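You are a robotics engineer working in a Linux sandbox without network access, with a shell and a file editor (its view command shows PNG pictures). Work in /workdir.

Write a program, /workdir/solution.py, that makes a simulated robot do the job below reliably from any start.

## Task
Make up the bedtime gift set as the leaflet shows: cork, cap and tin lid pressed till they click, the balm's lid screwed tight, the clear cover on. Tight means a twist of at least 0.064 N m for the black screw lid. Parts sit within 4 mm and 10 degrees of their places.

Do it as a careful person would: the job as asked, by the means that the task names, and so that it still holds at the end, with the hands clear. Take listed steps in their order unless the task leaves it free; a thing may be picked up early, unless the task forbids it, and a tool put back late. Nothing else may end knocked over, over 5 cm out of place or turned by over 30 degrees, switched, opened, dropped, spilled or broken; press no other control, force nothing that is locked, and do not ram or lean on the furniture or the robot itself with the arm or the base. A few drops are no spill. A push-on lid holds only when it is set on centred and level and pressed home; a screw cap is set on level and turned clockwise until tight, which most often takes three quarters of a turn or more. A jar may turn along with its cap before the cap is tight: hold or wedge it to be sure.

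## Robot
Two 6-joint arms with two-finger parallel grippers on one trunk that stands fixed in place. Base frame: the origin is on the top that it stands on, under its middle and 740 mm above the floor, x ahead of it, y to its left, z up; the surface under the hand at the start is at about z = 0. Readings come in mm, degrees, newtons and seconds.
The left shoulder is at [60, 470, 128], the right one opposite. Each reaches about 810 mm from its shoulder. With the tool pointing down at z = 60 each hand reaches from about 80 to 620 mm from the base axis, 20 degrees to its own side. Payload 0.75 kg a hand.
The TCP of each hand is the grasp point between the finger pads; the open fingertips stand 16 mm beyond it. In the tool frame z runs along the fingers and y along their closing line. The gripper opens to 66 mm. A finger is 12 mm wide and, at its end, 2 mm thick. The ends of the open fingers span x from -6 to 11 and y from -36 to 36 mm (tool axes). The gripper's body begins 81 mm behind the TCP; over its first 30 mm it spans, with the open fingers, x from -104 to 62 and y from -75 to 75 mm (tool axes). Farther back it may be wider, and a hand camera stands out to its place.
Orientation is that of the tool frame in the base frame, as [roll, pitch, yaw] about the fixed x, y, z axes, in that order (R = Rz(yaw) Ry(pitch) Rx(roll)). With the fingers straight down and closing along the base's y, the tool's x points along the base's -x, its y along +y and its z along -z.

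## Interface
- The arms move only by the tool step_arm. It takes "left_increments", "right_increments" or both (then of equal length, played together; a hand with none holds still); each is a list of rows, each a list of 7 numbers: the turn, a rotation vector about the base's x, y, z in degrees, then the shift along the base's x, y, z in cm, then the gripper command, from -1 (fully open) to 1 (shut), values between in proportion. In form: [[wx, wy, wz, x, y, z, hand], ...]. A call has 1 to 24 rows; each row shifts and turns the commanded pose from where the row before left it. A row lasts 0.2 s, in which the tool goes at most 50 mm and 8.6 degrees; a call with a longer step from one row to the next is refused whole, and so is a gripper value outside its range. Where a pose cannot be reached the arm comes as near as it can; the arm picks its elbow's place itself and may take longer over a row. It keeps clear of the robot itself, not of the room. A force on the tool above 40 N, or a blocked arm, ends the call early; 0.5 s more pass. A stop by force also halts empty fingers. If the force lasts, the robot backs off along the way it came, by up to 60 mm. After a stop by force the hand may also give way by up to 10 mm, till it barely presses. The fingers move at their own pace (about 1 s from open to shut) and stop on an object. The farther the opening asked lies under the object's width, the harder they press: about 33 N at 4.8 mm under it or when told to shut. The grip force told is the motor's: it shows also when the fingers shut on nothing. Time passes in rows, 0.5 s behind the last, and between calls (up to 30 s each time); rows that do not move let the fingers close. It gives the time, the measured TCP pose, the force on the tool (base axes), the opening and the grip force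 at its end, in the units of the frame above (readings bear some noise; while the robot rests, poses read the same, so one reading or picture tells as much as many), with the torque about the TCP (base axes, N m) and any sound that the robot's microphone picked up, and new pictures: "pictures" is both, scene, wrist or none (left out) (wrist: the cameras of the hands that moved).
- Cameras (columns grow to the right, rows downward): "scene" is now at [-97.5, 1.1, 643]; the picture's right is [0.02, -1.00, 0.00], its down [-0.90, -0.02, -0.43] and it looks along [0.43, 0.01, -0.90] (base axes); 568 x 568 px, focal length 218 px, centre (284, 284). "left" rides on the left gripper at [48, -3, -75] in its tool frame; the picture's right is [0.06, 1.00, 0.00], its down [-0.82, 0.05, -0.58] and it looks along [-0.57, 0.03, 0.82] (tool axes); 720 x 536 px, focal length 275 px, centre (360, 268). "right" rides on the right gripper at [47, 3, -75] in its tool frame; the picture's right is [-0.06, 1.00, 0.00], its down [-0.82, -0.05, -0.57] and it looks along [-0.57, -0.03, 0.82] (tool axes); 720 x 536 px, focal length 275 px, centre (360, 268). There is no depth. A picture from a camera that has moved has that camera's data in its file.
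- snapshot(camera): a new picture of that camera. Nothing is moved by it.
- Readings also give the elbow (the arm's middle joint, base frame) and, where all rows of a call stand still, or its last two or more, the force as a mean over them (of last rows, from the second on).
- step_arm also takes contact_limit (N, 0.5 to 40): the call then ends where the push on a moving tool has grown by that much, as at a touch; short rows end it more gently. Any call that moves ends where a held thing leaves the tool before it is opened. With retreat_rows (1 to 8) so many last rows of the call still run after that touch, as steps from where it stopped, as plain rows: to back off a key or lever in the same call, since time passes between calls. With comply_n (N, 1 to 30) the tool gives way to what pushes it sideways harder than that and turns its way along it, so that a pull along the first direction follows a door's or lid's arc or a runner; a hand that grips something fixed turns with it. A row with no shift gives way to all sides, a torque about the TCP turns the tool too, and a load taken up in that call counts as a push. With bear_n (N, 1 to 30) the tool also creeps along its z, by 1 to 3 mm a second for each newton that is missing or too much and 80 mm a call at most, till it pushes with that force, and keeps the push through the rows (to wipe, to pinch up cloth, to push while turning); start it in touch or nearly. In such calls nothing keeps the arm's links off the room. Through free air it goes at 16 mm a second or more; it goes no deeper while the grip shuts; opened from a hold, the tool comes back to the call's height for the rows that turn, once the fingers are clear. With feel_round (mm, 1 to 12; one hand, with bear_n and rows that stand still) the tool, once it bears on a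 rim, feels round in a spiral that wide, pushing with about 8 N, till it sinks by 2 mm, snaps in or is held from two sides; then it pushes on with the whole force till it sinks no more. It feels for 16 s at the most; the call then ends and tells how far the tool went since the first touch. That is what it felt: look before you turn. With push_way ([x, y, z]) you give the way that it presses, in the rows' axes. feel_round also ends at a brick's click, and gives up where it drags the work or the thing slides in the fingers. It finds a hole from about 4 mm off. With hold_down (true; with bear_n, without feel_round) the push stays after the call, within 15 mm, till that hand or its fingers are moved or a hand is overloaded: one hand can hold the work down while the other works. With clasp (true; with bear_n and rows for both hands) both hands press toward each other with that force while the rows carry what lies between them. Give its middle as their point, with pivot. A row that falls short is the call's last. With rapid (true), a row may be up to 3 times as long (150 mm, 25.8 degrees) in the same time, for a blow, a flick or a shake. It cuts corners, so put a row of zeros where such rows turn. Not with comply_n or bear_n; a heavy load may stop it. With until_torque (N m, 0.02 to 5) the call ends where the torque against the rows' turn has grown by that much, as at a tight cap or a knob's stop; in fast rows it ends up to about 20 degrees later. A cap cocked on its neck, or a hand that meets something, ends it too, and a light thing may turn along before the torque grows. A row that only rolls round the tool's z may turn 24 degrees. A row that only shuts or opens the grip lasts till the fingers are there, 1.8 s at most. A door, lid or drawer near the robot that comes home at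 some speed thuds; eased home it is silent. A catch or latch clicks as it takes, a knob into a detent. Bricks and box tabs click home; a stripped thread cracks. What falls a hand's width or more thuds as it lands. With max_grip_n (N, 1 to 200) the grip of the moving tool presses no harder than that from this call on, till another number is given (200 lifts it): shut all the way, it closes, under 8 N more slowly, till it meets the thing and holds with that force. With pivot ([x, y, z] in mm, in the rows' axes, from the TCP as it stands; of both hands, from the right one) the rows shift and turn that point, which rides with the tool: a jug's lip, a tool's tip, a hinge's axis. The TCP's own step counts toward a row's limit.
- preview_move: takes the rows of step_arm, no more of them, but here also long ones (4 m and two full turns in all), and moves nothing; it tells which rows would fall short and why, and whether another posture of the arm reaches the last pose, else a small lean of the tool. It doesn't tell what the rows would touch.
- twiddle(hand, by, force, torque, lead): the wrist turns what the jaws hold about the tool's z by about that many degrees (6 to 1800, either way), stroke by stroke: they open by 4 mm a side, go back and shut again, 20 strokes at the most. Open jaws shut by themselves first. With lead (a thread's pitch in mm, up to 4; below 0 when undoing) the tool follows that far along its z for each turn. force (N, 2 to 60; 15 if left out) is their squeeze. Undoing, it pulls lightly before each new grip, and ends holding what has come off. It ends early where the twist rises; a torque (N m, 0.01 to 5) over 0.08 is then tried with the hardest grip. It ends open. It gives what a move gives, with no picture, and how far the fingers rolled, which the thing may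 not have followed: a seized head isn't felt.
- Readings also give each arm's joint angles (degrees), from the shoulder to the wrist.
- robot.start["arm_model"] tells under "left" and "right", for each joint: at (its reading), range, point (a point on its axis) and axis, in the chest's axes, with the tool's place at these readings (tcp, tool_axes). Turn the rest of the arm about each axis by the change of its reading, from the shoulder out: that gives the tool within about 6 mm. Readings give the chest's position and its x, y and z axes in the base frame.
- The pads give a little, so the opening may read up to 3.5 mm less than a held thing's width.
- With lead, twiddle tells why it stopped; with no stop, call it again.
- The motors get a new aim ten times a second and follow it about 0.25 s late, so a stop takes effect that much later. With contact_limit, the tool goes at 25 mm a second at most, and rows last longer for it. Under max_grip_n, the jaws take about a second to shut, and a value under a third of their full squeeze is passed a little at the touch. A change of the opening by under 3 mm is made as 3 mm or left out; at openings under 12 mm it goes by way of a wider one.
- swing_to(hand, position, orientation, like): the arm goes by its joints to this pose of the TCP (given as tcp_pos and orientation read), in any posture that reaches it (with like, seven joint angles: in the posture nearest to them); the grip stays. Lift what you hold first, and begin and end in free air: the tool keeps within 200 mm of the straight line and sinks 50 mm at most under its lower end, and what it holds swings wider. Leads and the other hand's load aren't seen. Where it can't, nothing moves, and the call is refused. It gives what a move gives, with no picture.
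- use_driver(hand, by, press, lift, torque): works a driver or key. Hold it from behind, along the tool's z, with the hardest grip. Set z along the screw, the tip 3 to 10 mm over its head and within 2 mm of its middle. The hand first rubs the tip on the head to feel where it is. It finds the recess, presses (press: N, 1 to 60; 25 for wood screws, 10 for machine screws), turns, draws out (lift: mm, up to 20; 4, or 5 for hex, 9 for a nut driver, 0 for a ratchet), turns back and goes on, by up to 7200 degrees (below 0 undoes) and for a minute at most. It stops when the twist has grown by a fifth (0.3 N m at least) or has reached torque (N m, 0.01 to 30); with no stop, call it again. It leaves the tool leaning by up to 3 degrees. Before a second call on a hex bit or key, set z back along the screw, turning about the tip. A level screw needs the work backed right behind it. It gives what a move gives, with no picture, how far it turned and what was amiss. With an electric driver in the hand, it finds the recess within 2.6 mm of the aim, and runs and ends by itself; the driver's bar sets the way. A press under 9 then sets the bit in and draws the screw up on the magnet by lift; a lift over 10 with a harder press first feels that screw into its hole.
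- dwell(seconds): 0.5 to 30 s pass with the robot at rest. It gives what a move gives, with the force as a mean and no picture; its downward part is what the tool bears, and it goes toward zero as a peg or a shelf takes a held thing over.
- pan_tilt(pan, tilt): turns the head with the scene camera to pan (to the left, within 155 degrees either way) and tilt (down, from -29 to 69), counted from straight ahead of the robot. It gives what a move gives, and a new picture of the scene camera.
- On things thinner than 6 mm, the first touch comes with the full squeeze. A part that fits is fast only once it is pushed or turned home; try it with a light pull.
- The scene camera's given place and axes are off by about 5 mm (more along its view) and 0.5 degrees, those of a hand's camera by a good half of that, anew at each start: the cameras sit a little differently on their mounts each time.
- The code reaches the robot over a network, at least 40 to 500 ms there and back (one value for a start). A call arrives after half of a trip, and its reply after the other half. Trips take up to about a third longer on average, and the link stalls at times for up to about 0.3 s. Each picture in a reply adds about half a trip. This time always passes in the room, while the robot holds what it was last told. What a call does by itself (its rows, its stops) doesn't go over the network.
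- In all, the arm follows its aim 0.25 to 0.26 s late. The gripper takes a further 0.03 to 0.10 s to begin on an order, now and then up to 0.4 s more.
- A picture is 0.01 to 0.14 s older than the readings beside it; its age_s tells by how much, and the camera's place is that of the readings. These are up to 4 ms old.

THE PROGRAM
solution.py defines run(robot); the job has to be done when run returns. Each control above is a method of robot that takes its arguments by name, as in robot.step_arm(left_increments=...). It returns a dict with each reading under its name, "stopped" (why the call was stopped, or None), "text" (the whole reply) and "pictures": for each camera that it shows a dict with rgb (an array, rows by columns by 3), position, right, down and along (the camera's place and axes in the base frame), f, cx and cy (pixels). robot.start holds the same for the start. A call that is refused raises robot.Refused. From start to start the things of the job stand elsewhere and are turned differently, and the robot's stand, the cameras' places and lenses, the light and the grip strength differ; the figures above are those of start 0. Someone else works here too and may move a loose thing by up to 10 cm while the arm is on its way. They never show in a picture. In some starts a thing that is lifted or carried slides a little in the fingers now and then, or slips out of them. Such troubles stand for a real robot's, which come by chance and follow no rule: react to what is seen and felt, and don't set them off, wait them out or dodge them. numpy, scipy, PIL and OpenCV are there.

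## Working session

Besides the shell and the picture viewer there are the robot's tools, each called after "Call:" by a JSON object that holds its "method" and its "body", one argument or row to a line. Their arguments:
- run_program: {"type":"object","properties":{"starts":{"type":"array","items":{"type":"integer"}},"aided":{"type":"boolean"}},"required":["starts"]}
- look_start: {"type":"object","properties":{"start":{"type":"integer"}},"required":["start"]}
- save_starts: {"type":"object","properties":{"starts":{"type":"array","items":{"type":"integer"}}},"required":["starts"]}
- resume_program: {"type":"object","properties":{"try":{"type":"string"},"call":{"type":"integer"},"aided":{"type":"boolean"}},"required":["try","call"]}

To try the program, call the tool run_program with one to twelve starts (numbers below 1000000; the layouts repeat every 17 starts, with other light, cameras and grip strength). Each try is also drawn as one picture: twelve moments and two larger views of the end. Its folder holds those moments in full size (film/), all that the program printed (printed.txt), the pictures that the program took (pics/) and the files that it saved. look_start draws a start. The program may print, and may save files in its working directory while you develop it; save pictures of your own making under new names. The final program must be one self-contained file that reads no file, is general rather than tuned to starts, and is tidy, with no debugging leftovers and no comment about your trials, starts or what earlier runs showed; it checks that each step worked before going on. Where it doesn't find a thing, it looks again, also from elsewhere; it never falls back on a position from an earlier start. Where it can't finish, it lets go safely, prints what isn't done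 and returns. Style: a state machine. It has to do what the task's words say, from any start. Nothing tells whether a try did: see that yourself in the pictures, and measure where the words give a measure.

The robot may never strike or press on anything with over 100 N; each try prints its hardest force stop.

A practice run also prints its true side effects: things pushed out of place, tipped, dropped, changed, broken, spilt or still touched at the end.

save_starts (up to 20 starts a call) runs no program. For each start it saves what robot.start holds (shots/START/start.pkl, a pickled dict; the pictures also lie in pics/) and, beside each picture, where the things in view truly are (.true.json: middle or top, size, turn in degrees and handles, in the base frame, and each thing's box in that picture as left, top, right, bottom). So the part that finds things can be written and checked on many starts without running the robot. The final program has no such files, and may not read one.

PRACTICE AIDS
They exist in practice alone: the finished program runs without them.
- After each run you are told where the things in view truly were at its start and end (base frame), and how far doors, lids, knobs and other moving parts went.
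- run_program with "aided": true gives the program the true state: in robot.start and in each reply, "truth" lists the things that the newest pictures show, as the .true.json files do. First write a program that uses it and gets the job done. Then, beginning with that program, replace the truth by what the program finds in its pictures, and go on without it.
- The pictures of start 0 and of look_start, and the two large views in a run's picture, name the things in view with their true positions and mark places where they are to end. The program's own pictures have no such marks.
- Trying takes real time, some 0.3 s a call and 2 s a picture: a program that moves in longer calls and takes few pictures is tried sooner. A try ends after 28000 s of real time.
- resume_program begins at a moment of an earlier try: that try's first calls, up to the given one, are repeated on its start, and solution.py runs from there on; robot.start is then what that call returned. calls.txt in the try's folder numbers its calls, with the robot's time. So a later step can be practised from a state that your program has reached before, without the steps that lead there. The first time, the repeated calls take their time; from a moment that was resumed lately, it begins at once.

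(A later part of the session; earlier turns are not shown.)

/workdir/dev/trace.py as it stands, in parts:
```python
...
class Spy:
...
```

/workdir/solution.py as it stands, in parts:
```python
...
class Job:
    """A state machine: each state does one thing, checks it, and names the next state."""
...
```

View /workdir/tmp/m.png

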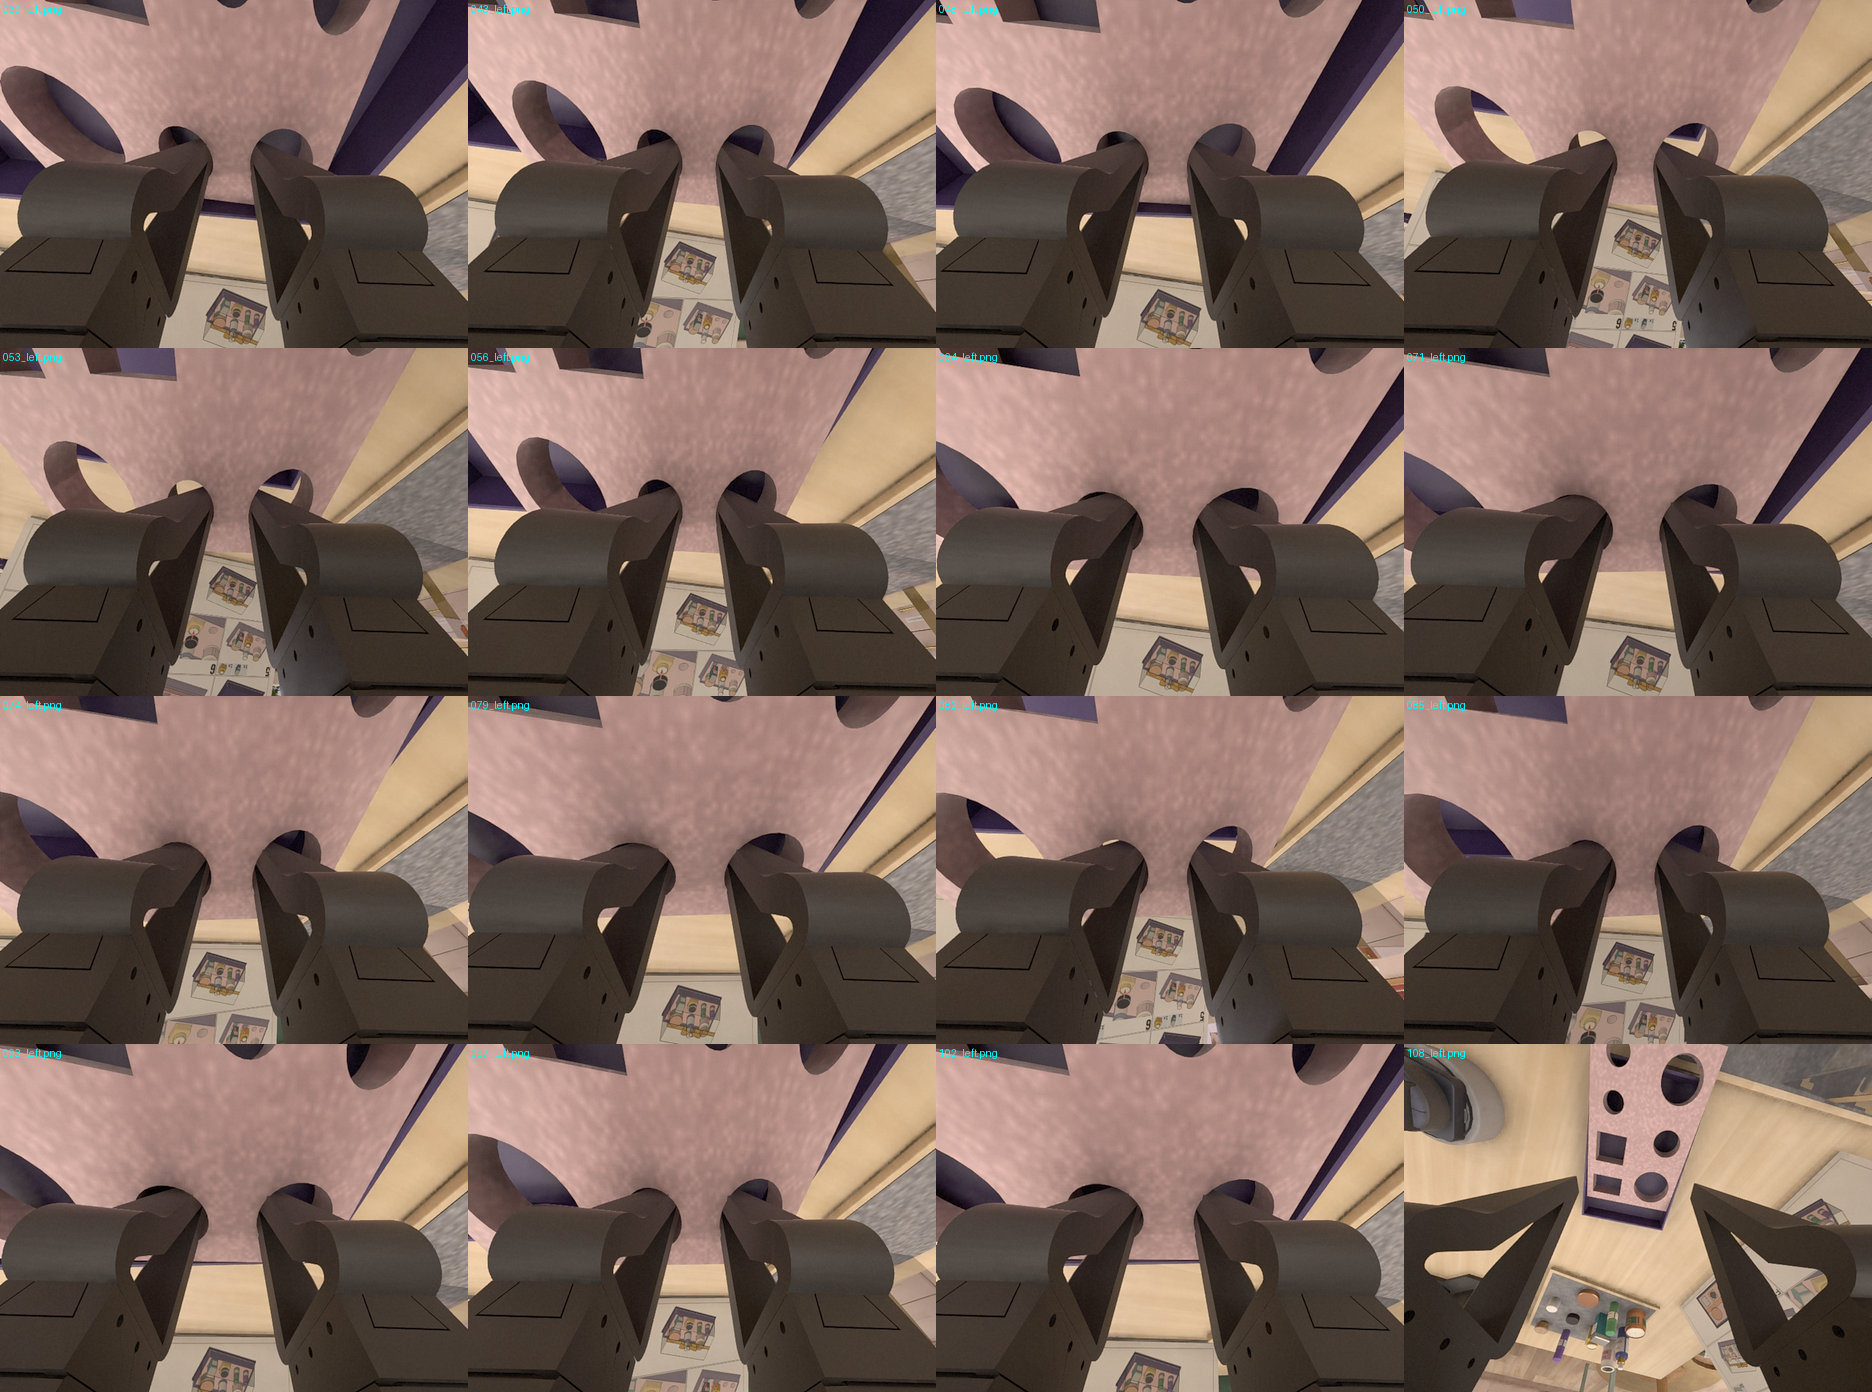

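```bash
cd /workdir && cat build.sh dev/trace.py dev/main.py; ls dev
```

```text
#!/bin/sh
# usage: build.sh [extra files]; concatenates src/*.py (and the extras) into solution.py
cd /workdir; cat src/*.py "$@" > solution.py


# ---------------------------------------------------------------- DEV
import pickle, time
np.set_printoptions(precision=2, suppress=True, linewidth=200, sign=' ')
DEV = dict(calls=0, t=0, shots={}, n=0)
TRUE = {'box':'purple gift box base','foam':'pink foam insert','salts jar':'bath salts jar','mist bottle':'pillow mist bottle','candle tin':'travel candle tin','purple roll-on':'purple roll-on oil','green roll-on':'green roll-on oil','balm jar':'square balm jar','tea caddy':'teal tea caddy','cork':'cork stopper','spray cap':'white spray cap','tin lid':'copper tin lid','screw lid':'black screw lid','cover':'clear gift cover','goods board':'gift goods board','packaging board':'gift packaging board','leaflet':'gift set leaflet'}


def note(*a):
    f = lambda x: f'{x:.2f}' if isinstance(x, (float, np.floating)) else str(x)
    with open('log.txt', 'a') as o:
        o.write(f"{DEV['calls']:3d} {DEV['t']:5.0f} " + ' '.join(map(f, a)) + '\n')


def tilt_of(T):
    return np.degrees(np.arccos(np.clip(T[2, 2], -1, 1)))


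def deg6(d):
    return np.r_[d[:3], np.degrees(d[3:])]


def trace_state(job, state):
    if state in ('approach', 'carry', 'press', 'screw') and not job.troubles:
        checkpoint(job, state)
    note('STATE', state, job.part and job.part.name)
    if state == 'choose' and not job.part:
        for n, p in job.world.parts.items():
            T = job.robot.pose(n)
            note('  map', n, f'{p.trust:.2f}', None if p.value is None else deg6(gap(p.pose(), T))[[0, 1, 2, 5]] if T is not None else p.pose()[:3, 3])


def trace_fit(world, view, part, m, extra, good, least):
    if m.seen < .12 or (least > .5 and not good):
        return
    pose = world.belief.guess(part, view.camera)[0]
    note(f"   fit {part.name} {'ok' if good else 'BAD'} s{m.support:.2f} v{m.seen:.2f} u{m.surprise:.0f}", 'wide' if np.any(extra) else '', deg6(motion(m.pose, pose)))
    trace_draw(world, view, part, m.pose, good)


def trace_search(world, view, part, m):
    note(f"   search {part.name} w{weight(m):.2f} s{m.support:.2f} v{m.seen:.2f}", '' if m.pose is None else (view.camera.pose() @ m.pose)[:3, 3]) if weight(m) > .3 else 0
    if weight(m) > .35: trace_draw(world, view, part, m.pose, weight(m) >= .5)


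def trace_draw(world, view, part, pose, good):
    if not hasattr(view, 'canvas'):
        view.canvas = cv2.resize((255 * (view.rgb / 255.) ** .75).astype(np.uint8)[..., ::-1], None, fx=2, fy=2, interpolation=cv2.INTER_CUBIC)
        DEV['n'] += 1
        view.file = f"v{DEV['calls']:03d}_{DEV['n'] % 10}.jpg"
    pts = view.lines(part.looks, pose, world.blockers(view, *world.laden(part)[0]))[0]
    for u in view.project(apply(pose, pts)) * 2 + .5:
        cv2.circle(view.canvas, tuple(np.int32(u * 16)), 16, (0, 255, 0) if good else (0, 0, 255), -1, cv2.LINE_AA, 4)
    cv2.imwrite(view.file, view.canvas, [cv2.IMWRITE_JPEG_QUALITY, 85])


class Spy:
    def __init__(s, robot):
        s.r = robot; s.start = robot.start; s.Refused = robot.Refused; s.truth = {}; s.see(robot.start)

    def see(s, r):
        for t in r.get('truth') or []:
            s.truth[t['name']] = t
        DEV['t'] = r.get('time_s', DEV['t'])

    def __getattr__(s, name):
        f = getattr(s.r, name)
        def g(*a, **k):
            r = f(*a, **k); DEV['calls'] += 1; s.see(r)
            with open('replies.pkl', 'ab') as o:
                pickle.dump((DEV['calls'], name, k, {q: v for q, v in r.items() if q != 'pictures'}), o)
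            odd = {q: v for q, v in r.items() if v and not q.startswith(('left_', 'right_', 'chest', 'head', 'left joints', 'right joints')) and q not in ('pictures', 'text', 'truth', 'time_s', 'taken', 'stops so far')}
            if odd:
                note('!!', name, odd)
            return r
        return g

    def told(s, name):
        t = s.truth.get(TRUE[name])
        return t and (t['centre'], t['yaw'], t['tilt'], t['foot_top_z'])

    def pose(s, name):
        t = s.truth.get(TRUE[name])
        return t and upright(*t['centre'][:2], t['foot_top_z'][0], wrap(t['yaw'] + 90, 180)) @ shift(-20.5 * (name == 'leaflet'), 0, 0)


def checkpoint(job, tag=''):
    arms = list(job.world.arms.values()); keep = [job.world.robot] + [a.reply for a in arms]
    job.world.robot = job.robot = None
    for a in arms:
        a.robot = None; a.reply = {k: v for k, v in a.reply.items() if k != 'pictures'}
    class P(pickle.Pickler):
        def reducer_override(self, o):
            return NotImplemented
        def persistent_id(self, o):
            if isinstance(o, type) and globals().get(o.__name__) is o: return 'class', o.__name__
            for n, sh in SHAPES.items():
                if o is sh: return 'shape', n
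    import copyreg, io
    b = io.BytesIO(); P(b, 4).dump((job, DEV['calls']))
    open(f"state{DEV['calls']:03d}.pkl", 'wb').write(b.getvalue())
    job.world.robot = job.robot = keep[0]
    for a, r in zip(arms, keep[1:]):
        a.robot = keep[0]; a.reply = r
    note('CHECKPOINT', tag)


def restore(data, robot):
    import io
    class U(pickle.Unpickler):
        def persistent_load(self, p):
            return globals()[p[1]] if p[0] == 'class' else SHAPES[p[1]] if p[0] == 'shape' else fingers(66)
    job, DEV['calls'] = U(io.BytesIO(data)).load()
    job.world.robot = job.robot = robot
    for a in job.world.arms.values():
        a.robot = robot
    return job


def run(robot):
    Job(Spy(robot)).run()
a1.py
a2.py
a3.py
a4.py
an1.py
an10.py
an11.py
an12.py
an13.py
an2.py
an3.py
an4.py
an5.py
an6.py
an7.py
an8.py
an9.py
ba.py
ba_box.py
ba_cover.py
ba_cover2.py
ba_fing.py
ba_fing2.py
ba_foam.py
ba_goods.py
bd.py
c1.py
c136.py
c137.py
c137b.py
c137c.py
c137d.py
c137e.py
c153.py
c162.py
c2.py
cal.py
ck.py
ck2.py
col1.py
col2.py
col3.py
col4.py
col5.py
col6.py
d1.py
d2.py
d3.py
dr.py
ed.py
exp1.py
exp2.py
exp3.py
exp4.py
exp_bend.py
exp_cock.py
exp_drop.py
exp_drop2.py
exp_drop3.py
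f1.py
f2.py
f3.py
f4.py
f5.py
fake.py
final.py
g1.py
j1.py
j10.py
j2.py
j3.py
j4.py
j5.py
j6.py
j7.py
j8.py
j9.py
k1.py
k2.py
k3.py
kin.py
l2.py
ld.py
lg.sh
lib0.py
lib1.py
lib2.py
m1.py
main.py
measure.py
mont.py
mv.py
off.py
ov.py
p10.py
p11.py
p7.py
p8.py
p9.py
plot.py
r1.py
rect.py
rp.py
s1.py
s2.py
s3.py
st1.py
st2.py
st3.py
t1.py
t2.py
t3.py
t4.py
t5.py
tab.py
trace.py
```

View /workdir/runs/043_start177/pics/040_left.png

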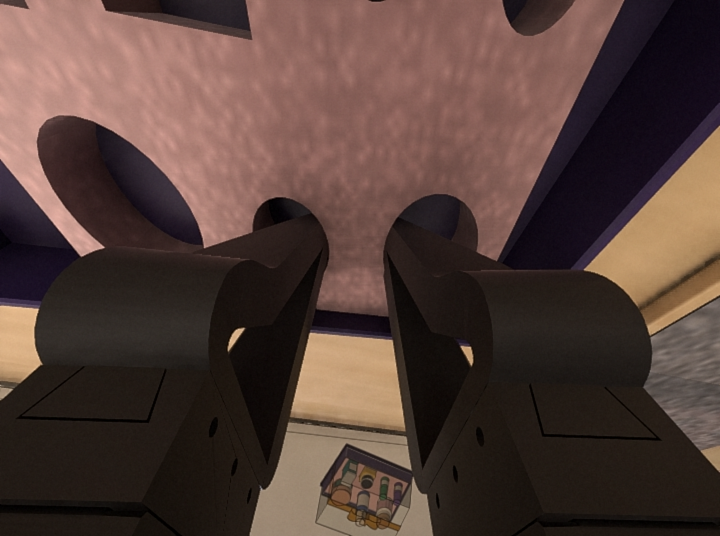

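```bash
cd /workdir && cat > dev/exp_foam.py <<'E'


def run(robot):
    job = Job(Spy(robot))
    job.to_do = ["foam"]
    job.run()
E
./build.sh dev/trace.py dev/exp_foam.py; cat dev/lg.sh; cat dev/measure.py | head -60; cat tmp/m41.py
```

```text
#!/bin/bash
# lg.sh run from to [exclude regex]
awk -v a=$2 -v b=$3 '$1>=a && $1<=b' /workdir/runs/$1/log.txt | sed -E "s/\"[a-z]* joints allow a turn about the tool's z of\": \[[-0-9., ]*\],? ?//; s/'stops so far': '[^']*',? ?//; s/\(the readings are from.*//" | grep -v '{}$' | grep -Ev "${4:-XXXX}" | sed -E 's/ +/ /g; s/\[ /[/g; s/ \]/]/g' | cut -c1-${W:-170}
import numpy as np
HOLES=[(31,66),(34,2),(30,-63),(-37,76),(-37,33),(-35,-19),(-35,-73)]
# box, foam, salts, mist, candle, purple, green, balm, caddy, cover : x y yaw
def report(D):
    for s,t in D.items():
        a=np.array(t.split(),float).reshape(-1,3); box,foam,cover=a[0],a[1],a[9]
        out=[]
        for ref in (foam,box):
            th=np.radians(ref[2]+90); R=np.array([[np.cos(th),-np.sin(th)],[np.sin(th),np.cos(th)]])
            out.append(max(np.linalg.norm(p[:2]-ref[:2]-R@h) for p,h in zip(a[2:9],np.array(HOLES))))
        print(s,'goods vs foam %.1f, vs box %.1f mm; yaw %.0f deg; foam %.1f, cover %.1f mm'%(*out,np.abs((a[1:,2]-box[2]+90)%180-90).max(),np.linalg.norm(foam[:2]-box[:2]),np.linalg.norm(cover[:2]-box[:2])))
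import sys; sys.path.insert(0,'dev')
from measure import report
report({
156:"288 -64 -74 288 -63 -74 300 8 -74 321 -53 -74 334 -117 -74 233 1 -74 243 -41 -75 260 -91 -76 274 -144 -74 288 -66 -74",
157:"313 27 -96 314 28 -96 352 89 -97 348 26 -96 337 -38 -97 285 108 -97 281 65 -96 277 13 -98 271 -41 -96 314 26 -97",
158:"281 -66 -73 281 -66 -73 292 6 -73 312 -55 -73 329 -118 -74 223 -4 -73 237 -45 -73 253 -95 -75 269 -147 -73 280 -67 -73",
159:"304 -43 -102 304 -43 -102 348 15 -103 339 -48 -102 320 -111 -103 285 40 -102 274 -2 -103 266 -54 -105 255 -106 -102 302 -44 -102",
160:"258 -53 -73 258 -53 -74 268 19 -72 290 -42 -72 304 -106 -72 201 10 -73 213 -31 -73 229 -82 -75 245 -133 -73 258 -54 -73",
161:"244 -61 -75 243 -61 -75 256 10 -74 276 -50 -73 289 -115 -75 188 2 -74 199 -38 -75 213 -88 -75 229 -141 -75 244 -61 -75",
162:"252 -54 -96 252 -54 -96 289 9 -96 286 -55 -95 276 -120 -95 222 25 -96 219 -18 -100 216 -70 -96 210 -123 -95 254 -56 -96",
163:"243 -1 -108 242 -2 -108 292 51 -106 276 -11 -107 252 -71 -107 232 82 -107 217 42 -107 203 -9 -110 187 -61 -108 241 -1 -108",
164:"279 -49 -89 279 -48 -89 309 18 -90 313 -47 -90 310 -112 -90 242 28 -90 243 -15 -90 244 -68 -92 244 -122 -89 277 -50 -89",
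165:"305 -13 -98 305 -14 -98 345 47 -97 339 -16 -98 326 -80 -97 279 66 -91 273 25 -98 268 -27 -99 260 -80 -98 303 -14 -98",
166:"263 55 -76 263 56 -76 278 126 -77 296 66 -76 308 2 -76 209 121 -76 220 78 -76 234 29 -76 247 -24 -76 265 55 -76",
170:"302 -74 -83 302 -74 -84 325 -5 -82 335 -67 -83 339 -133 -85 257 -2 -83 263 -46 -83 270 -97 -86 275 -151 -83 302 -75 -83",
})
```

Call:
{"method": "run_program", "body": {
  "starts": [177,176],
  "aided": true
}}

```text
start 177: the program ran to its end; ended at 753 s after 223 calls; force stops 5, the hardest at 56 N; side effects: none; picture: runs/045_start177/film.png
truly, at the start (base frame, mm): purple gift box base middle [261.0, -52.0, 17.0], turned -73.0 degrees; pink foam insert middle [208.0, 261.0, 22.0], turned -85.0 degrees; bath salts jar middle [418.0, -460.0, 44.0], turned -91.0 degrees; pillow mist bottle middle [419.0, -375.0, 57.0], turned -91.0 degrees; travel candle tin middle [416.0, -295.0, 36.0], turned -91.0 degrees; purple roll-on oil middle [283.0, -464.0, 47.0], turned -91.0 degrees; green roll-on oil middle [351.0, -284.0, 47.0], turned -91.0 degrees; square balm jar middle [351.0, -414.0, 35.0], turned -83.0 degrees; teal tea caddy middle [350.0, -347.0, 42.0], turned -96.0 degrees; clear gift cover middle [375.0, 275.0, 73.0], turned -85.0 degrees; cork stopper middle [218.0, -458.0, 22.0], turned 89.0 degrees; white spray cap middle [220.0, -343.0, 25.0], turned 89.0 degrees; copper tin lid middle [286.0, -289.0, 18.0], turned 89.0 degrees; black screw lid middle [279.0, -388.0, 19.0], turned 89.0 degrees; gift set leaflet middle [592.0, -16.0, 133.0], turned -88.0 degrees; gift goods board middle [319.0, -374.0, 6.0], turned -91.0 degrees
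truly, at the end (base frame, mm): purple gift box base middle [256.0, -57.0, 17.0], turned -73.0 degrees; pink foam insert middle [202.0, 284.0, 22.0], turned -74.0 degrees; bath salts jar middle [418.0, -460.0, 44.0], turned -91.0 degrees; pillow mist bottle middle [419.0, -375.0, 57.0], turned -91.0 degrees; travel candle tin middle [416.0, -295.0, 36.0], turned -91.0 degrees; purple roll-on oil middle [283.0, -464.0, 47.0], turned -91.0 degrees; green roll-on oil middle [351.0, -284.0, 47.0], turned -91.0 degrees; square balm jar middle [351.0, -414.0, 35.0], turned -83.0 degrees; teal tea caddy middle [350.0, -347.0, 42.0], turned -96.0 degrees; clear gift cover middle [374.0, 275.0, 73.0], turned -85.0 degrees; cork stopper middle [218.0, -458.0, 22.0], turned 89.0 degrees; white spray cap middle [220.0, -343.0, 25.0], turned 89.0 degrees; copper tin lid middle [286.0, -289.0, 18.0], turned 89.0 degrees; black screw lid middle [279.0, -388.0, 19.0], turned 89.0 degrees; gift goods board middle [319.0, -374.0, 6.0], turned -91.0 degrees; gift packaging board middle [294.0, 269.0, 6.0], turned -85.0 degrees
insert: the foam does not go into its place
insert: the left arm stopped: stopped in row 15 (left hand): the force on the tool passed its limit at 40 N (the readings are from after the stop); the commanded pose is now the measured one
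insert: the foam does not go into its place
insert: the left arm stopped: stopped in row 9 (left hand): the force on the tool passed its limit at 40 N (the readings are from after the stop); the commanded pose is now the measured one
insert: the left arm stopped: stopped in row 15 (left hand): the force on the tool passed its limit at 40 N (the readings are from after the stop); the commanded pose is now the measured one
insert: the foam does not go into its place
grasp: the fingers have missed the foam
Not done: foam

start 176: the program ran to its end; ended at 121 s after 28 calls; force stops 0; side effects: none; picture: runs/045_start176/film.png
truly, at the start (base frame, mm): purple gift box base middle [305.0, -43.0, 17.0], turned -96.0 degrees; pink foam insert middle [223.0, 301.0, 22.0], turned -99.0 degrees; bath salts jar middle [445.0, -455.0, 44.0], turned -86.0 degrees; pillow mist bottle middle [439.0, -370.0, 57.0], turned -86.0 degrees; travel candle tin middle [429.0, -290.0, 36.0], turned -86.0 degrees; purple roll-on oil middle [311.0, -469.0, 47.0], turned -86.0 degrees; green roll-on oil middle [363.0, -285.0, 47.0], turned -86.0 degrees; square balm jar middle [374.0, -414.0, 35.0], turned -78.0 degrees; teal tea caddy middle [368.0, -347.0, 42.0], turned -92.0 degrees; clear gift cover middle [389.0, 275.0, 73.0], turned -99.0 degrees; cork stopper middle [246.0, -468.0, 22.0], turned 94.0 degrees; white spray cap middle [238.0, -353.0, 25.0], turned 94.0 degrees; copper tin lid middle [299.0, -294.0, 18.0], turned 94.0 degrees; black screw lid middle [301.0, -394.0, 19.0], turned 94.0 degrees; gift goods board middle [340.0, -376.0, 6.0], turned -86.0 degrees; gift packaging board middle [310.0, 287.0, 6.0], turned -99.0 degrees
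truly, at the end (base frame, mm): purple gift box base middle [302.0, -44.0, 17.0], turned -96.0 degrees; pink foam insert middle [301.0, -44.0, 16.0], turned -96.0 degrees; bath salts jar middle [445.0, -455.0, 44.0], turned -86.0 degrees; pillow mist bottle middle [439.0, -370.0, 57.0], turned -86.0 degrees; travel candle tin middle [429.0, -290.0, 36.0], turned -86.0 degrees; purple roll-on oil middle [311.0, -469.0, 47.0], turned -86.0 degrees; green roll-on oil middle [363.0, -285.0, 47.0], turned -86.0 degrees; square balm jar middle [374.0, -414.0, 35.0], turned -78.0 degrees; teal tea caddy middle [368.0, -347.0, 42.0], turned -92.0 degrees; clear gift cover middle [389.0, 275.0, 73.0], turned -99.0 degrees; cork stopper middle [246.0, -468.0, 22.0], turned 94.0 degrees; white spray cap middle [238.0, -353.0, 25.0], turned 94.0 degrees; copper tin lid middle [299.0, -294.0, 18.0], turned 94.0 degrees; black screw lid middle [301.0, -394.0, 19.0], turned 94.0 degrees; gift goods board middle [340.0, -376.0, 6.0], turned -86.0 degrees; gift packaging board middle [310.0, 287.0, 6.0], turned -99.0 degrees
The gift set is made up.
```

```bash
cd /workdir && grep -n "STATE\|map" runs/045_start177/log.txt | head -50 | cut -c1-150; W=200 dev/lg.sh 045_start177 17 48 | head -120
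```

```text
1:  0     0 STATE survey None
108: 15    91 STATE choose None
109: 15    91   map box 3.50 [ 0.31  4.75 -0.61  0.4 ]
110: 15    91   map packaging board 1.70 [-2.04  6.09  0.03  0.61]
111: 15    91   map goods board 2.60 [ 7.84  3.63  0.12  1.14]
112: 15    91   map leaflet 0.50 [ 6.86  6.64 -0.01  0.25]
113: 15    91   map foam 1.26 [-3.69  5.66  0.06  0.53]
114: 15    91   map cover 1.25 [-3.74  8.39  0.54  0.76]
115: 15    91   map mist bottle 0.86 [ 8.93  5.19 -0.57  1.15]
116: 15    91   map green roll-on 1.11 [ 4.7   4.14  1.2   2.78]
117: 15    91   map purple roll-on 0.68 [ 8.46  3.12 -0.03  1.1 ]
118: 15    91   map salts jar 1.49 [ 8.61  5.2   1.08  1.13]
119: 15    91   map tea caddy 0.96 [ 6.67  3.97  0.05  1.05]
120: 15    91   map candle tin 0.86 [ 5.58  5.81 -1.66  1.13]
121: 15    91   map balm jar 1.99 [ 7.5   3.62 -0.22  1.23]
122: 15    91   map spray cap 0.77 [ 5.82  2.32  0.06  1.16]
123: 15    91   map cork 0.60 [ 8.04  1.88 -0.14  1.12]
124: 15    91   map tin lid 0.84 [ 4.7   3.95  0.1   1.16]
125: 15    91   map screw lid 0.75 [ 7.39  2.01 -0.06  1.16]
127: 15    91 STATE approach foam
134: 17    98 STATE grasp foam
144: 21   110 STATE carry foam
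147: 22   115 STATE insert foam
210: 57   233 STATE recover foam
211: 58   236 STATE carry foam
214: 59   239 STATE insert foam
226: 67   265 STATE recover foam
229: 73   276 STATE approach foam
236: 77   286 STATE grasp foam
247: 82   298 STATE carry foam
250: 83   304 STATE insert foam
311:111   404 STATE recover foam
312:112   406 STATE carry foam
315:113   409 STATE insert foam
348:129   468 STATE recover foam
350:135   481 STATE approach foam
357:137   489 STATE grasp foam
366:141   501 STATE carry foam
369:142   506 STATE insert foam
400:161   572 STATE recover foam
401:162   573 STATE carry foam
405:165   577 STATE insert foam
467:207   706 STATE recover foam
469:212   719 STATE approach foam
475:216   729 STATE grasp foam
482:220   743 STATE finish foam
 17 98 fit packaging board ok s0.96 v0.26 u11 [-1.97 3.38 -2.43 -0.25 0.46 0.4]
 17 98 fit foam ok s0.79 v0.54 u11 [-0.19 1.54 -1.45 -0.29 0.38 0.44]
 17 98 fit cover ok s0.63 v0.38 u11 [0.44 0.8 -0.3 -0.25 0.43 0.27]
 17 98 search spray cap w0.40 s0.41 v1.00 [613.91 416.18 0.34]
 17 98 search screw lid w0.47 s0.49 v1.00 [217.86 325.44 34.73]
 17 98 STATE grasp foam
 18 102 fit foam ok s0.71 v0.39 u2 [-0.14 -0.14 0.24 -0.21 -0.11 0.11]
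 18 102 close in [-1.21 -0.45 0.92 -0.34 -0.08 0.15] now [-1.27 -0.45]
 19 104 fit foam ok s0.66 v0.27 u1 [0.24 0.17 0.01 -0.02 -0.04 0.08]
 19 104 grip err [-0.3 0.36 -0. -0.15 0.15 0.15] [0.2, -0.3, 5.5]
 20 107 closed 24.10 of 24.70 force 9.70
 21 110 squash [0.87 0.05] guess 0.86
 21 110 fit foam ok s0.80 v0.25 u1 [0.3 1.06 -1.84 -0.33 -1.82 -1.68]
 21 110 in hand vs plan [0.13 -0.17 -0.96 -0.61 1.63 -1.61] width 21.30
 21 110 CHECKPOINT carry
 21 110 STATE carry foam
 22 115 squash [0.67 0.] guess 0.68
 22 115 fit foam ok s0.76 v0.29 u1 [-0.71 -1.14 3.06 -0.84 1.09 1.53]
 22 115 STATE insert foam
 24 122 squash [0.63 -0.02] guess 0.62
 24 122 fit foam ok s0.83 v0.30 u1 [1.38 -0.3 -2.27 0.33 -0.47 0.79]
 24 122 hover [-1.15 -0.58 -3.3 -0.25 0.22 -0.91] over 3.30
 25 126 squash [0.61 -0.02] guess 0.61
 25 126 fit foam ok s0.79 v0.30 u1 [-0.94 -0.38 2.09 0.26 -0.09 0.5]
 25 126 hover [0.72 1.23 -5.37 -0.21 0.01 -0.69] over 5.37
 26 130 hover [1.13 0.28 -6.16 -0.42 -0.15 0.16] over 6.16
 27 132 sunk 9.16 lag 0 2.50 [3.99 1.07 33.36 3.47 -7.36 -0.03] [0.9, -4.1, 4.7]
 28 136 down [-2.45 -5.32 16.83 -1.65 -0.75 -0.91] [0.8, -4.3, 22.6]
 29 139 down [-2.38 -5.12 16.64 -1.77 -0.79 -0.53] [-1.0, -1.6, 27.5]
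 29 139 squash [0.61 0.] guess 0.60
 29 139 fit foam ok s0.85 v0.30 u1 [-0.27 1.3 0.54 0.13 0.5 -1.6]
 29 139 fit box ok s0.52 v0.12 u85 [-1.45 1.27 3.83 0.12 1.17 -1.89]
 29 139 seen [-1.55 -4.79 13.31 -1.56 -1.34 -0.46] entry 37.00 ([253.0, -55.0, 16.0], -76.0, 1, [5.0, 27.0])
 31 146 squash [0.62 0.] guess 0.61
 31 146 fit foam ok s0.84 v0.29 u0 [0.23 -0.41 -0.43 0.25 -0.07 0.31]
 31 146 fit box BAD s0.40 v0.12 u6 [-0.14 0.73 -0.71 0.32 0.06 -0.12]
 31 146 hover [-0.58 0.62 -5.22 0.2 0.02 -0.51] over 5.22
 32 151 sunk 8.21 lag 0 1.02 [4.12 1.02 33.1 3.05 -7.35 0.02] [-5.0, 11.7, 1.8]
 33 155 down [-2.33 -3.11 14.07 -1.3 -0.35 -1.44] [1.1, -3.1, 21.8]
 34 158 down [0.24 -6.57 14.92 -2.31 -0.5 2.04] [-0.9, -5.8, 23.6]
 34 158 squash [0.82 0.22] guess 0.81
 34 158 fit foam ok s0.53 v0.26 u4 [-0.41 2.55 -3.69 0.43 -1.87 -3.83]
 34 158 seen [-0.94 -4.43 11.13 -1.32 -2.23 -1.75] entry 37.00 ([258.0, -58.0, 17.0], -71.0, 1, [5.0, 28.0])
 36 166 squash [0.66 -0.01] guess 0.66
 36 166 fit foam ok s0.81 v0.28 u5 [1.47 -2.83 3.57 -1.04 0.91 4.34]
 36 166 hover [-1.33 0.78 -5.43 1.57 -0.71 -4.19] over 5.43
 38 172 squash [0.62 -0.03] guess 0.61
 38 172 fit foam ok s0.83 v0.29 u0 [0.66 -0.48 -0.14 0.11 -0.18 1.04]
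 38 172 hover [1.22 -0.11 -1.27 -0.37 -0.27 -1.05] over 1.27
 39 176 hover [-0.3 0.8 -2.22 -0.14 0.12 -0.07] over 2.22
 40 178 sunk 5.21 lag 0 1.09 [3.96 0.64 32.77 2.99 -7.61 -0.39] [-6.2, 15.0, 1.5]
 41 182 down [-0.21 -4.65 14.91 -1.43 -0.88 0.53] [0.2, -2.3, 23.9]
 42 185 down [0.85 -8.9 15.75 -2.7 -0.78 1.92] [-3.1, 2.6, 20.6]
 42 185 squash [0.76 0.19] guess 0.76
 42 185 fit foam ok s0.75 v0.25 u7 [-1.13 4. 1.81 -1.62 0.17 -5.83]
 42 185 seen [-1.52 -5.39 17.36 -4.26 -1.24 -3.89] entry 37.00 ([258.0, -59.0, 19.0], -72.0, 2, [6.0, 33.0])
 44 193 squash [0.75 0.13] guess 0.75
 44 193 fit foam ok s0.79 v0.25 u1 [-1.8 -0.12 -0.01 0.5 0.1 -1.24]
 44 193 hover [-0.43 0.44 -1.95 -0.56 -0.18 0.7] over 1.95
 45 197 sunk 4.94 lag 0 2.82 [3.07 1.07 34.7 3.34 -7.27 -1.48] [-0.2, 0.2, 6.5]
 46 199 sunk 0.70 lag 2.81 6.19 [2.91 1.28 32.65 3.43 -7.23 -1.58] [-0.1, -3.8, 7.1]
 47 203 down [-3.13 -4.8 16.64 -1.57 -0.48 -0.05] [-0.7, -3.0, 21.2]
 48 205 down [-1.01 -5.07 16.43 -1.94 -0.98 0.79] [-1.0, -4.1, 28.6]
 48 205 squash [0.65 0.22] guess 0.67
 48 205 fit foam ok s0.55 v0.26 u3 [-3.01 -1.32 1.87 -0.08 -0.05 0.96]
 48 205 seen [-3.51 -7.16 18.33 -2.01 -1.03 1.75] entry 37.00 ([259.0, -59.0, 17.0], -67.0, 0, [7.0, 28.0])
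```

```bash
cd /workdir && cat dev/ck.py | head -40; cat dev/off.py; ls runs/045_start177 | head -70 | tr '\n' ' '; W=200 dev/lg.sh 045_start176 15 48 "search|map"| head -60; cat src/c_belief.py
```

```text
exec(open('/workdir/dev/rp.py').read())
C={132:(239,-454),133:(218,-450),134:(229,-470),135:(233,-462),137:(235,-447),138:(244,-445),139:(229,-442),140:(231,-439),141:(239,-451),142:(246,-468),143:(218,-458)}
def mk(r,z,marks):
    return Shape([lathe("cork", (13.5, 0), (13.7, 7.3)), lathe("cork", (18.1, 7.3), (18.2, 19),(r,z))],[loop(circle(*m)) for m in marks])
data=[]
for s,xy in C.items():
    got=[]
    for f in sorted(glob.glob(f'/workdir/runs/034_start{s}/pics/*_right.json')):
        j=json.load(open(f)); T=inv(camera_pose(j))@upright(*xy,12,0); p=T[:3,3]
        if norm(p)<175 and p[2]>30 and abs(p[0]/p[2])<.25 and -0.85<p[1]/p[2]<0.2: got.append((f,T))
    for f,T in got[:3]:
        v=View(pic(f[:-4]+'png'),Camera()); m=v.match(SHAPES['cork'],T,doubt((7,7,3),(1,1,0)),[])
        m=v.match(SHAPES['cork'],m.pose,doubt((1,1,1),(1,1,0)),[])
        if m.support>.5: data.append((s,os.path.basename(f)[:3],v,m.pose,m.support))
print([(d[0],d[1],round(d[4],2),round(np.degrees(np.arcsin(inv(d[3])[2,3]/norm(d[3][:3,3]))))) for d in data])
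def ev(sh): return np.array([d[2].match(sh,d[3],doubt((1,1,1),(1,1,0)),[]).support for d in data])
b=ev(SHAPES['cork']); print('old',b.mean(),b.min())
for r in (16.4,16.7,17,17.3):
    for z in (19.8,20.2,20.6):
        a=ev(mk(r,z,[(r,z)])); c=ev(mk(r,z,[(r,z),(18.2,19)])); print(r,z,'top only %.3f %.2f both %.3f %.2f'%(a.mean(),a.min(),c.mean(),c.min()))
pickle.dump([(d[0],d[1],d[3]) for d in data],open('/workdir/tmp/ck.pkl','wb'))
"""offline harness"""
import sys,glob,pickle,time,json
for f in sorted(glob.glob('/workdir/src/*.py')): exec(compile(open(f).read(),f,'exec'),globals())
np.set_printoptions(precision=2,suppress=True,linewidth=200,sign=' ')
TRUE={'box':'purple gift box base','foam':'pink foam insert','salts jar':'bath salts jar','mist bottle':'pillow mist bottle','candle tin':'travel candle tin','purple roll-on':'purple roll-on oil','green roll-on':'green roll-on oil','balm jar':'square balm jar','tea caddy':'teal tea caddy','cork':'cork stopper','spray cap':'white spray cap','tin lid':'copper tin lid','screw lid':'black screw lid','cover':'clear gift cover'}
def tpose(truth,n):
    t=[t for t in truth if t['name']==TRUE[n]]
    if not t: return None
    t=t[0]; return upright(*t['centre'][:2],t['foot_top_z'][0],wrap(t['yaw']+90,180))
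def overlay(view,items,crop=None,k=2,gam=.7):
    im=cv2.resize((255*(view.rgb/255.)**gam).astype(np.uint8),None,fx=k,fy=k,interpolation=cv2.INTER_CUBIC)
    for pts,col in items:
        for u in (pts+.5)*k-.5:
            if np.abs(u).max()<5000: cv2.circle(im,tuple(np.int32(u*16)),16,col,-1,cv2.LINE_AA,4)
    if crop: im=im[crop[1]*k:crop[3]*k,crop[0]*k:crop[2]*k]
    return np.ascontiguousarray(im[...,::-1])
calls.txt film film.png log.txt pics printed.txt replies.pkl solution.py state015.pkl state021.pkl v000_1.jpg v000_2.jpg v000_3.jpg v000_4.jpg v000_5.jpg v005_6.jpg v006_7.jpg v007_8.jpg v008_9.jpg v010_0.jpg v011_1.jpg v012_2.jpg v014_3.jpg v015_4.jpg v017_5.jpg v018_6.jpg v019_7.jpg v021_8.jpg v022_9.jpg v024_0.jpg v025_1.jpg v029_2.jpg v031_3.jpg v034_4.jpg v036_5.jpg v038_6.jpg v042_7.jpg v044_8.jpg v048_9.jpg v050_0.jpg v052_1.jpg v057_2.jpg v059_3.jpg v061_4.jpg v063_5.jpg v077_6.jpg v078_7.jpg v079_8.jpg v080_9.jpg v082_0.jpg v083_1.jpg v085_2.jpg v086_3.jpg v089_4.jpg v091_5.jpg v094_6.jpg v096_7.jpg v099_8.jpg v101_9.jpg v102_0.jpg v105_1.jpg v107_2.jpg v108_3.jpg v111_4.jpg v113_5.jpg v115_6.jpg v118_7.jpg v120_8.jpg v121_9.jpg v124_0.jpg  15 76 fit foam ok s0.69 v0.28 u1 [0.34 0. 0.15 0.05 -0.08 -0.01]
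 15 76 grip err [-0.26 0.48 -0.44 -0.19 -0.16 0.19] [1.2, -1.1, 6.4]
 16 80 closed 23.80 of 24.70 force 9.10
 17 82 squash [0.86 0.05] guess 0.85
 17 82 fit foam ok s0.77 v0.27 u1 [0.49 0.96 -0.47 -0.53 -1.7 -1.26]
 17 82 in hand vs plan [0.2 -0.39 -0.23 -0.75 1.86 -1.17] width 21.10
 17 82 CHECKPOINT carry
 17 82 STATE carry foam
 18 88 squash [0.64 0.01] guess 0.63
 18 88 fit foam ok s0.76 v0.33 u0 [0.15 -0.97 1.01 -0.67 0.6 1.3]
 18 88 STATE insert foam
 20 96 squash [0.6 0.03] guess 0.60
 20 96 fit foam ok s0.79 v0.33 u1 [-1.23 0.11 1.59 0.14 0.1 -0.6]
 20 96 fit box ok s0.57 v0.12 u4 [1.23 0.87 0.07 0.3 -0.04 0.34]
 20 96 hover [3.04 -0.21 -5.08 0.2 -0.29 0.74] over 5.08
 21 99 squash [0.62 0.04] guess 0.60
 21 99 fit foam ok s0.80 v0.33 u1 [0.8 0.51 -1.61 0.09 -0.16 -0.35]
 21 99 hover [-0.75 0.93 -4.92 0.44 0.49 0.24] over 4.92
 22 104 sunk 7.92 lag 0 2.15 [5.12 -0.39 33.07 -0.44 -8.18 -0.33] [1.6, -2.0, 4.1]
 23 107 down [-2.6 -0.18 0.06 -0.27 -0.15 0.04] [4.6, -12.1, 14.6]
 23 107 squash [0.61 0.08] guess 0.60
 23 107 fit foam ok s0.78 v0.32 u0 [-1.3 0.3 1.34 -0.11 0.29 -0.99]
 23 107 fit box ok s0.58 v0.12 u22 [-1.34 0.08 0.15 -0.1 0.59 -0.23]
 23 107 seen [-2.67 0.05 1.19 -0.29 -0.34 -0.81] entry 37.00 ([304.0, -45.0, 16.0], -93.0, 0, [6.0, 26.0])
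 23 107 STATE release foam
 25 112 STATE inspect foam
 26 114 fit box ok s0.62 v0.40 u13 [-1.97 -1.1 0.91 -0.26 -0.12 -0.19]
 26 114 fit foam ok s0.82 v0.45 u1 [-0.19 0.12 0.04 -0.03 -0.66 -0.03]
 26 114 RESULT foam True [-0.17 0.12 0.04 -0.1 -0.64 -0.03] ([301.0, -44.0, 16.0], -96.0, 0, [6.0, 26.0]) box ([302.0, -44.0, 17.0], -96.0, 0, [0.0, 34.0])
 26 114 STATE choose foam
 26 114 STATE finish foam


# ---------------------------------------------------------------- what is known of all poses

JOINTS = [0, 1, 3, 4, 5, 6]


class Chain:
    """The kinematics of one arm."""

    def __init__(self, start, side):
        model = start["arm_model"][side]
        chest = frame(np.array(start["chest axes"]).T, start["chest position"])
        axes = np.array(model["axis"])[JOINTS] @ chest[:3, :3].T
        self.axes = axes / np.linalg.norm(axes, axis=1)[:, None]
        self.points = apply(chest, np.array(model["point"])[JOINTS])
        self.at = np.radians(model["at"])[JOINTS]
        self.limits = np.radians(model["range"])[JOINTS]
        self.tool = chest @ frame(rot(rotvec(np.array(model["tool_axes"]).T)), model["tcp"])
        self.shoulder, elbow, wrist = self.points[[1, 2, 4]]
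        self.wrist = apply(inv(self.tool), wrist)
        self.clockwise = np.sign(self.axes[-1] @ self.tool[:3, 2])
        self.span = norm(elbow - self.shoulder) + norm(wrist - elbow)

    def forward(self, q):
        """The tool's pose, and its gap per radian of each joint."""
        T, axes, points = np.eye(4), [], []
        for axis, point, angle in zip(self.axes, self.points, q - self.at):
            axes.append(T[:3, :3] @ axis)
            points.append(apply(T, point))
            R = rot(axis * angle)
            T = T @ frame(R, point - R @ point)
        T = T @ self.tool
        axes = np.array(axes)
        return T, np.vstack([np.cross(axes, T[:3, 3] - np.array(points)).T, axes.T])

    def inverse(self, goal, q):
        """The joint angles near q that reach the goal, or None."""
        for _ in range(30):
            T, J = self.forward(q)
            step = np.linalg.lstsq(J, gap(goal, T), rcond=1e-7)[0]
            size = np.abs(step).max()
            q = q + step * min(1.0, 0.4 / max(size, 1e-9))
            if size < 2e-4:
                return q
        return None

    def stretch(self, goal):
        """How far the arm has to be stretched for the goal; 1 is straight."""
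        return norm(apply(goal, self.wrist) - self.shoulder) / self.span


class Body:
    """Something whose pose on its parent (or in the base frame) is to be estimated."""

    def __init__(self, parent=None, value=None):
        self.parent, self.value = parent, value
        self.slot = None

    def pose(self):
        return self.parent.pose() @ self.value if self.parent else self.value

    def twists(self):
        return adjoint(self.pose())

    def corrected(self, value, error):
        return moved(value, error)


class Joints(Body):
    """An arm's end. Its value is the joints' error: six fixed parts and six that grow with load."""

    def __init__(self, chain):
        super().__init__()
        self.chain = chain
        self.read(chain.at)

    def read(self, q):
        self.q, self.levers, self.memory = q, self.levers_at(q), (None, None)

    def levers_at(self, q):
        T, J = self.chain.forward(q)
        return (J[2] + np.cross(J[3:].T, -100 * T[:3, 2])[:, 2]) / 1000

    def error_at(self, q):
        return self.value[:6] + self.value[6:] * self.levers_at(q)

    def forward(self):
        angles = self.q + self.value[:6] + self.value[6:] * self.levers
        if not np.array_equal(angles, self.memory[0]):
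            self.memory = angles, self.chain.forward(angles)
        return self.memory[1]

    def pose(self):
        return self.forward()[0]

    def twists(self):
        T, J = self.forward()
        return adjoint(frame(None, T[:3, 3])) @ np.hstack([J, J * self.levers])

    def corrected(self, value, error):
        return value + error


class Belief:
    """An iterated Kalman filter over a tree of bodies."""

    def __init__(self):
        self.bodies = []
        self.P = np.zeros((0, 0))

    def put(self, body, parent, value, covariance):
        """Gives the body a new place, forgetting what was known of it."""
        if body.slot is None:
            body.slot = slice(len(self.P), len(self.P) + len(covariance))
            self.bodies.append(body)
            self.P = np.pad(self.P, (0, len(covariance)))
        body.parent, body.value = parent, value
        self.P[body.slot, :] = self.P[:, body.slot] = 0
        self.P[body.slot, body.slot] = covariance
        return body

    def loosen(self, body, covariance):
        self.P[body.slot, body.slot] += covariance

    def fade(self, body, kept, covariance):
        """Lets a body that strays about its parent with that covariance stray anew."""
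        body.value = moved(np.eye(4), kept * motion(body.value, np.eye(4)))
        self.P[body.slot, :] *= kept
        self.P[:, body.slot] *= kept
        self.loosen(body, (1 - kept ** 2) * covariance)

    def relation(self, body, other):
        """The pose of body on other, and its move per error of the state."""
        H = np.zeros((6, len(self.P)))
        for link, sign in ((body, 1), (other, -1)):
            while link:
                H[:, link.slot] += sign * link.twists()
                link = link.parent
        pose = body.pose()
        return inv(other.pose()) @ pose if other else pose, adjoint(inv(pose)) @ H

    def guess(self, body, other):
        """The pose of body on other, and its covariance."""
        pose, H = self.relation(body, other)
        return pose, H @ self.P @ H.T + doubt(0, 0)

    def hand_over(self, body, parent):
        """From now on the body rides on another parent."""
        value, H = self.relation(body, parent)
        F = np.eye(len(self.P))
        F[body.slot] = H
        self.P = F @ self.P @ F.T
        body.parent, body.value = parent, value

    def observe(self, body, other, pose, information, pull=np.zeros(6)):
        """Takes in a measurement whose cost at moved(pose, d) is d'information d/2 - pull'd."""
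        before = [b.value for b in self.bodies]
        error = np.zeros(len(self.P))
        for _ in range(3):
            now, H = self.relation(body, other)
            gain = self.P @ H.T @ np.linalg.inv(np.eye(6) + information @ H @ self.P @ H.T)
            error = gain @ (pull + information @ (H @ error - motion(now, pose)))
            for b, value in zip(self.bodies, before):
                b.value = b.corrected(value, error[b.slot])
        self.P -= gain @ information @ H @ self.P
        self.P = (self.P + self.P.T) / 2
```

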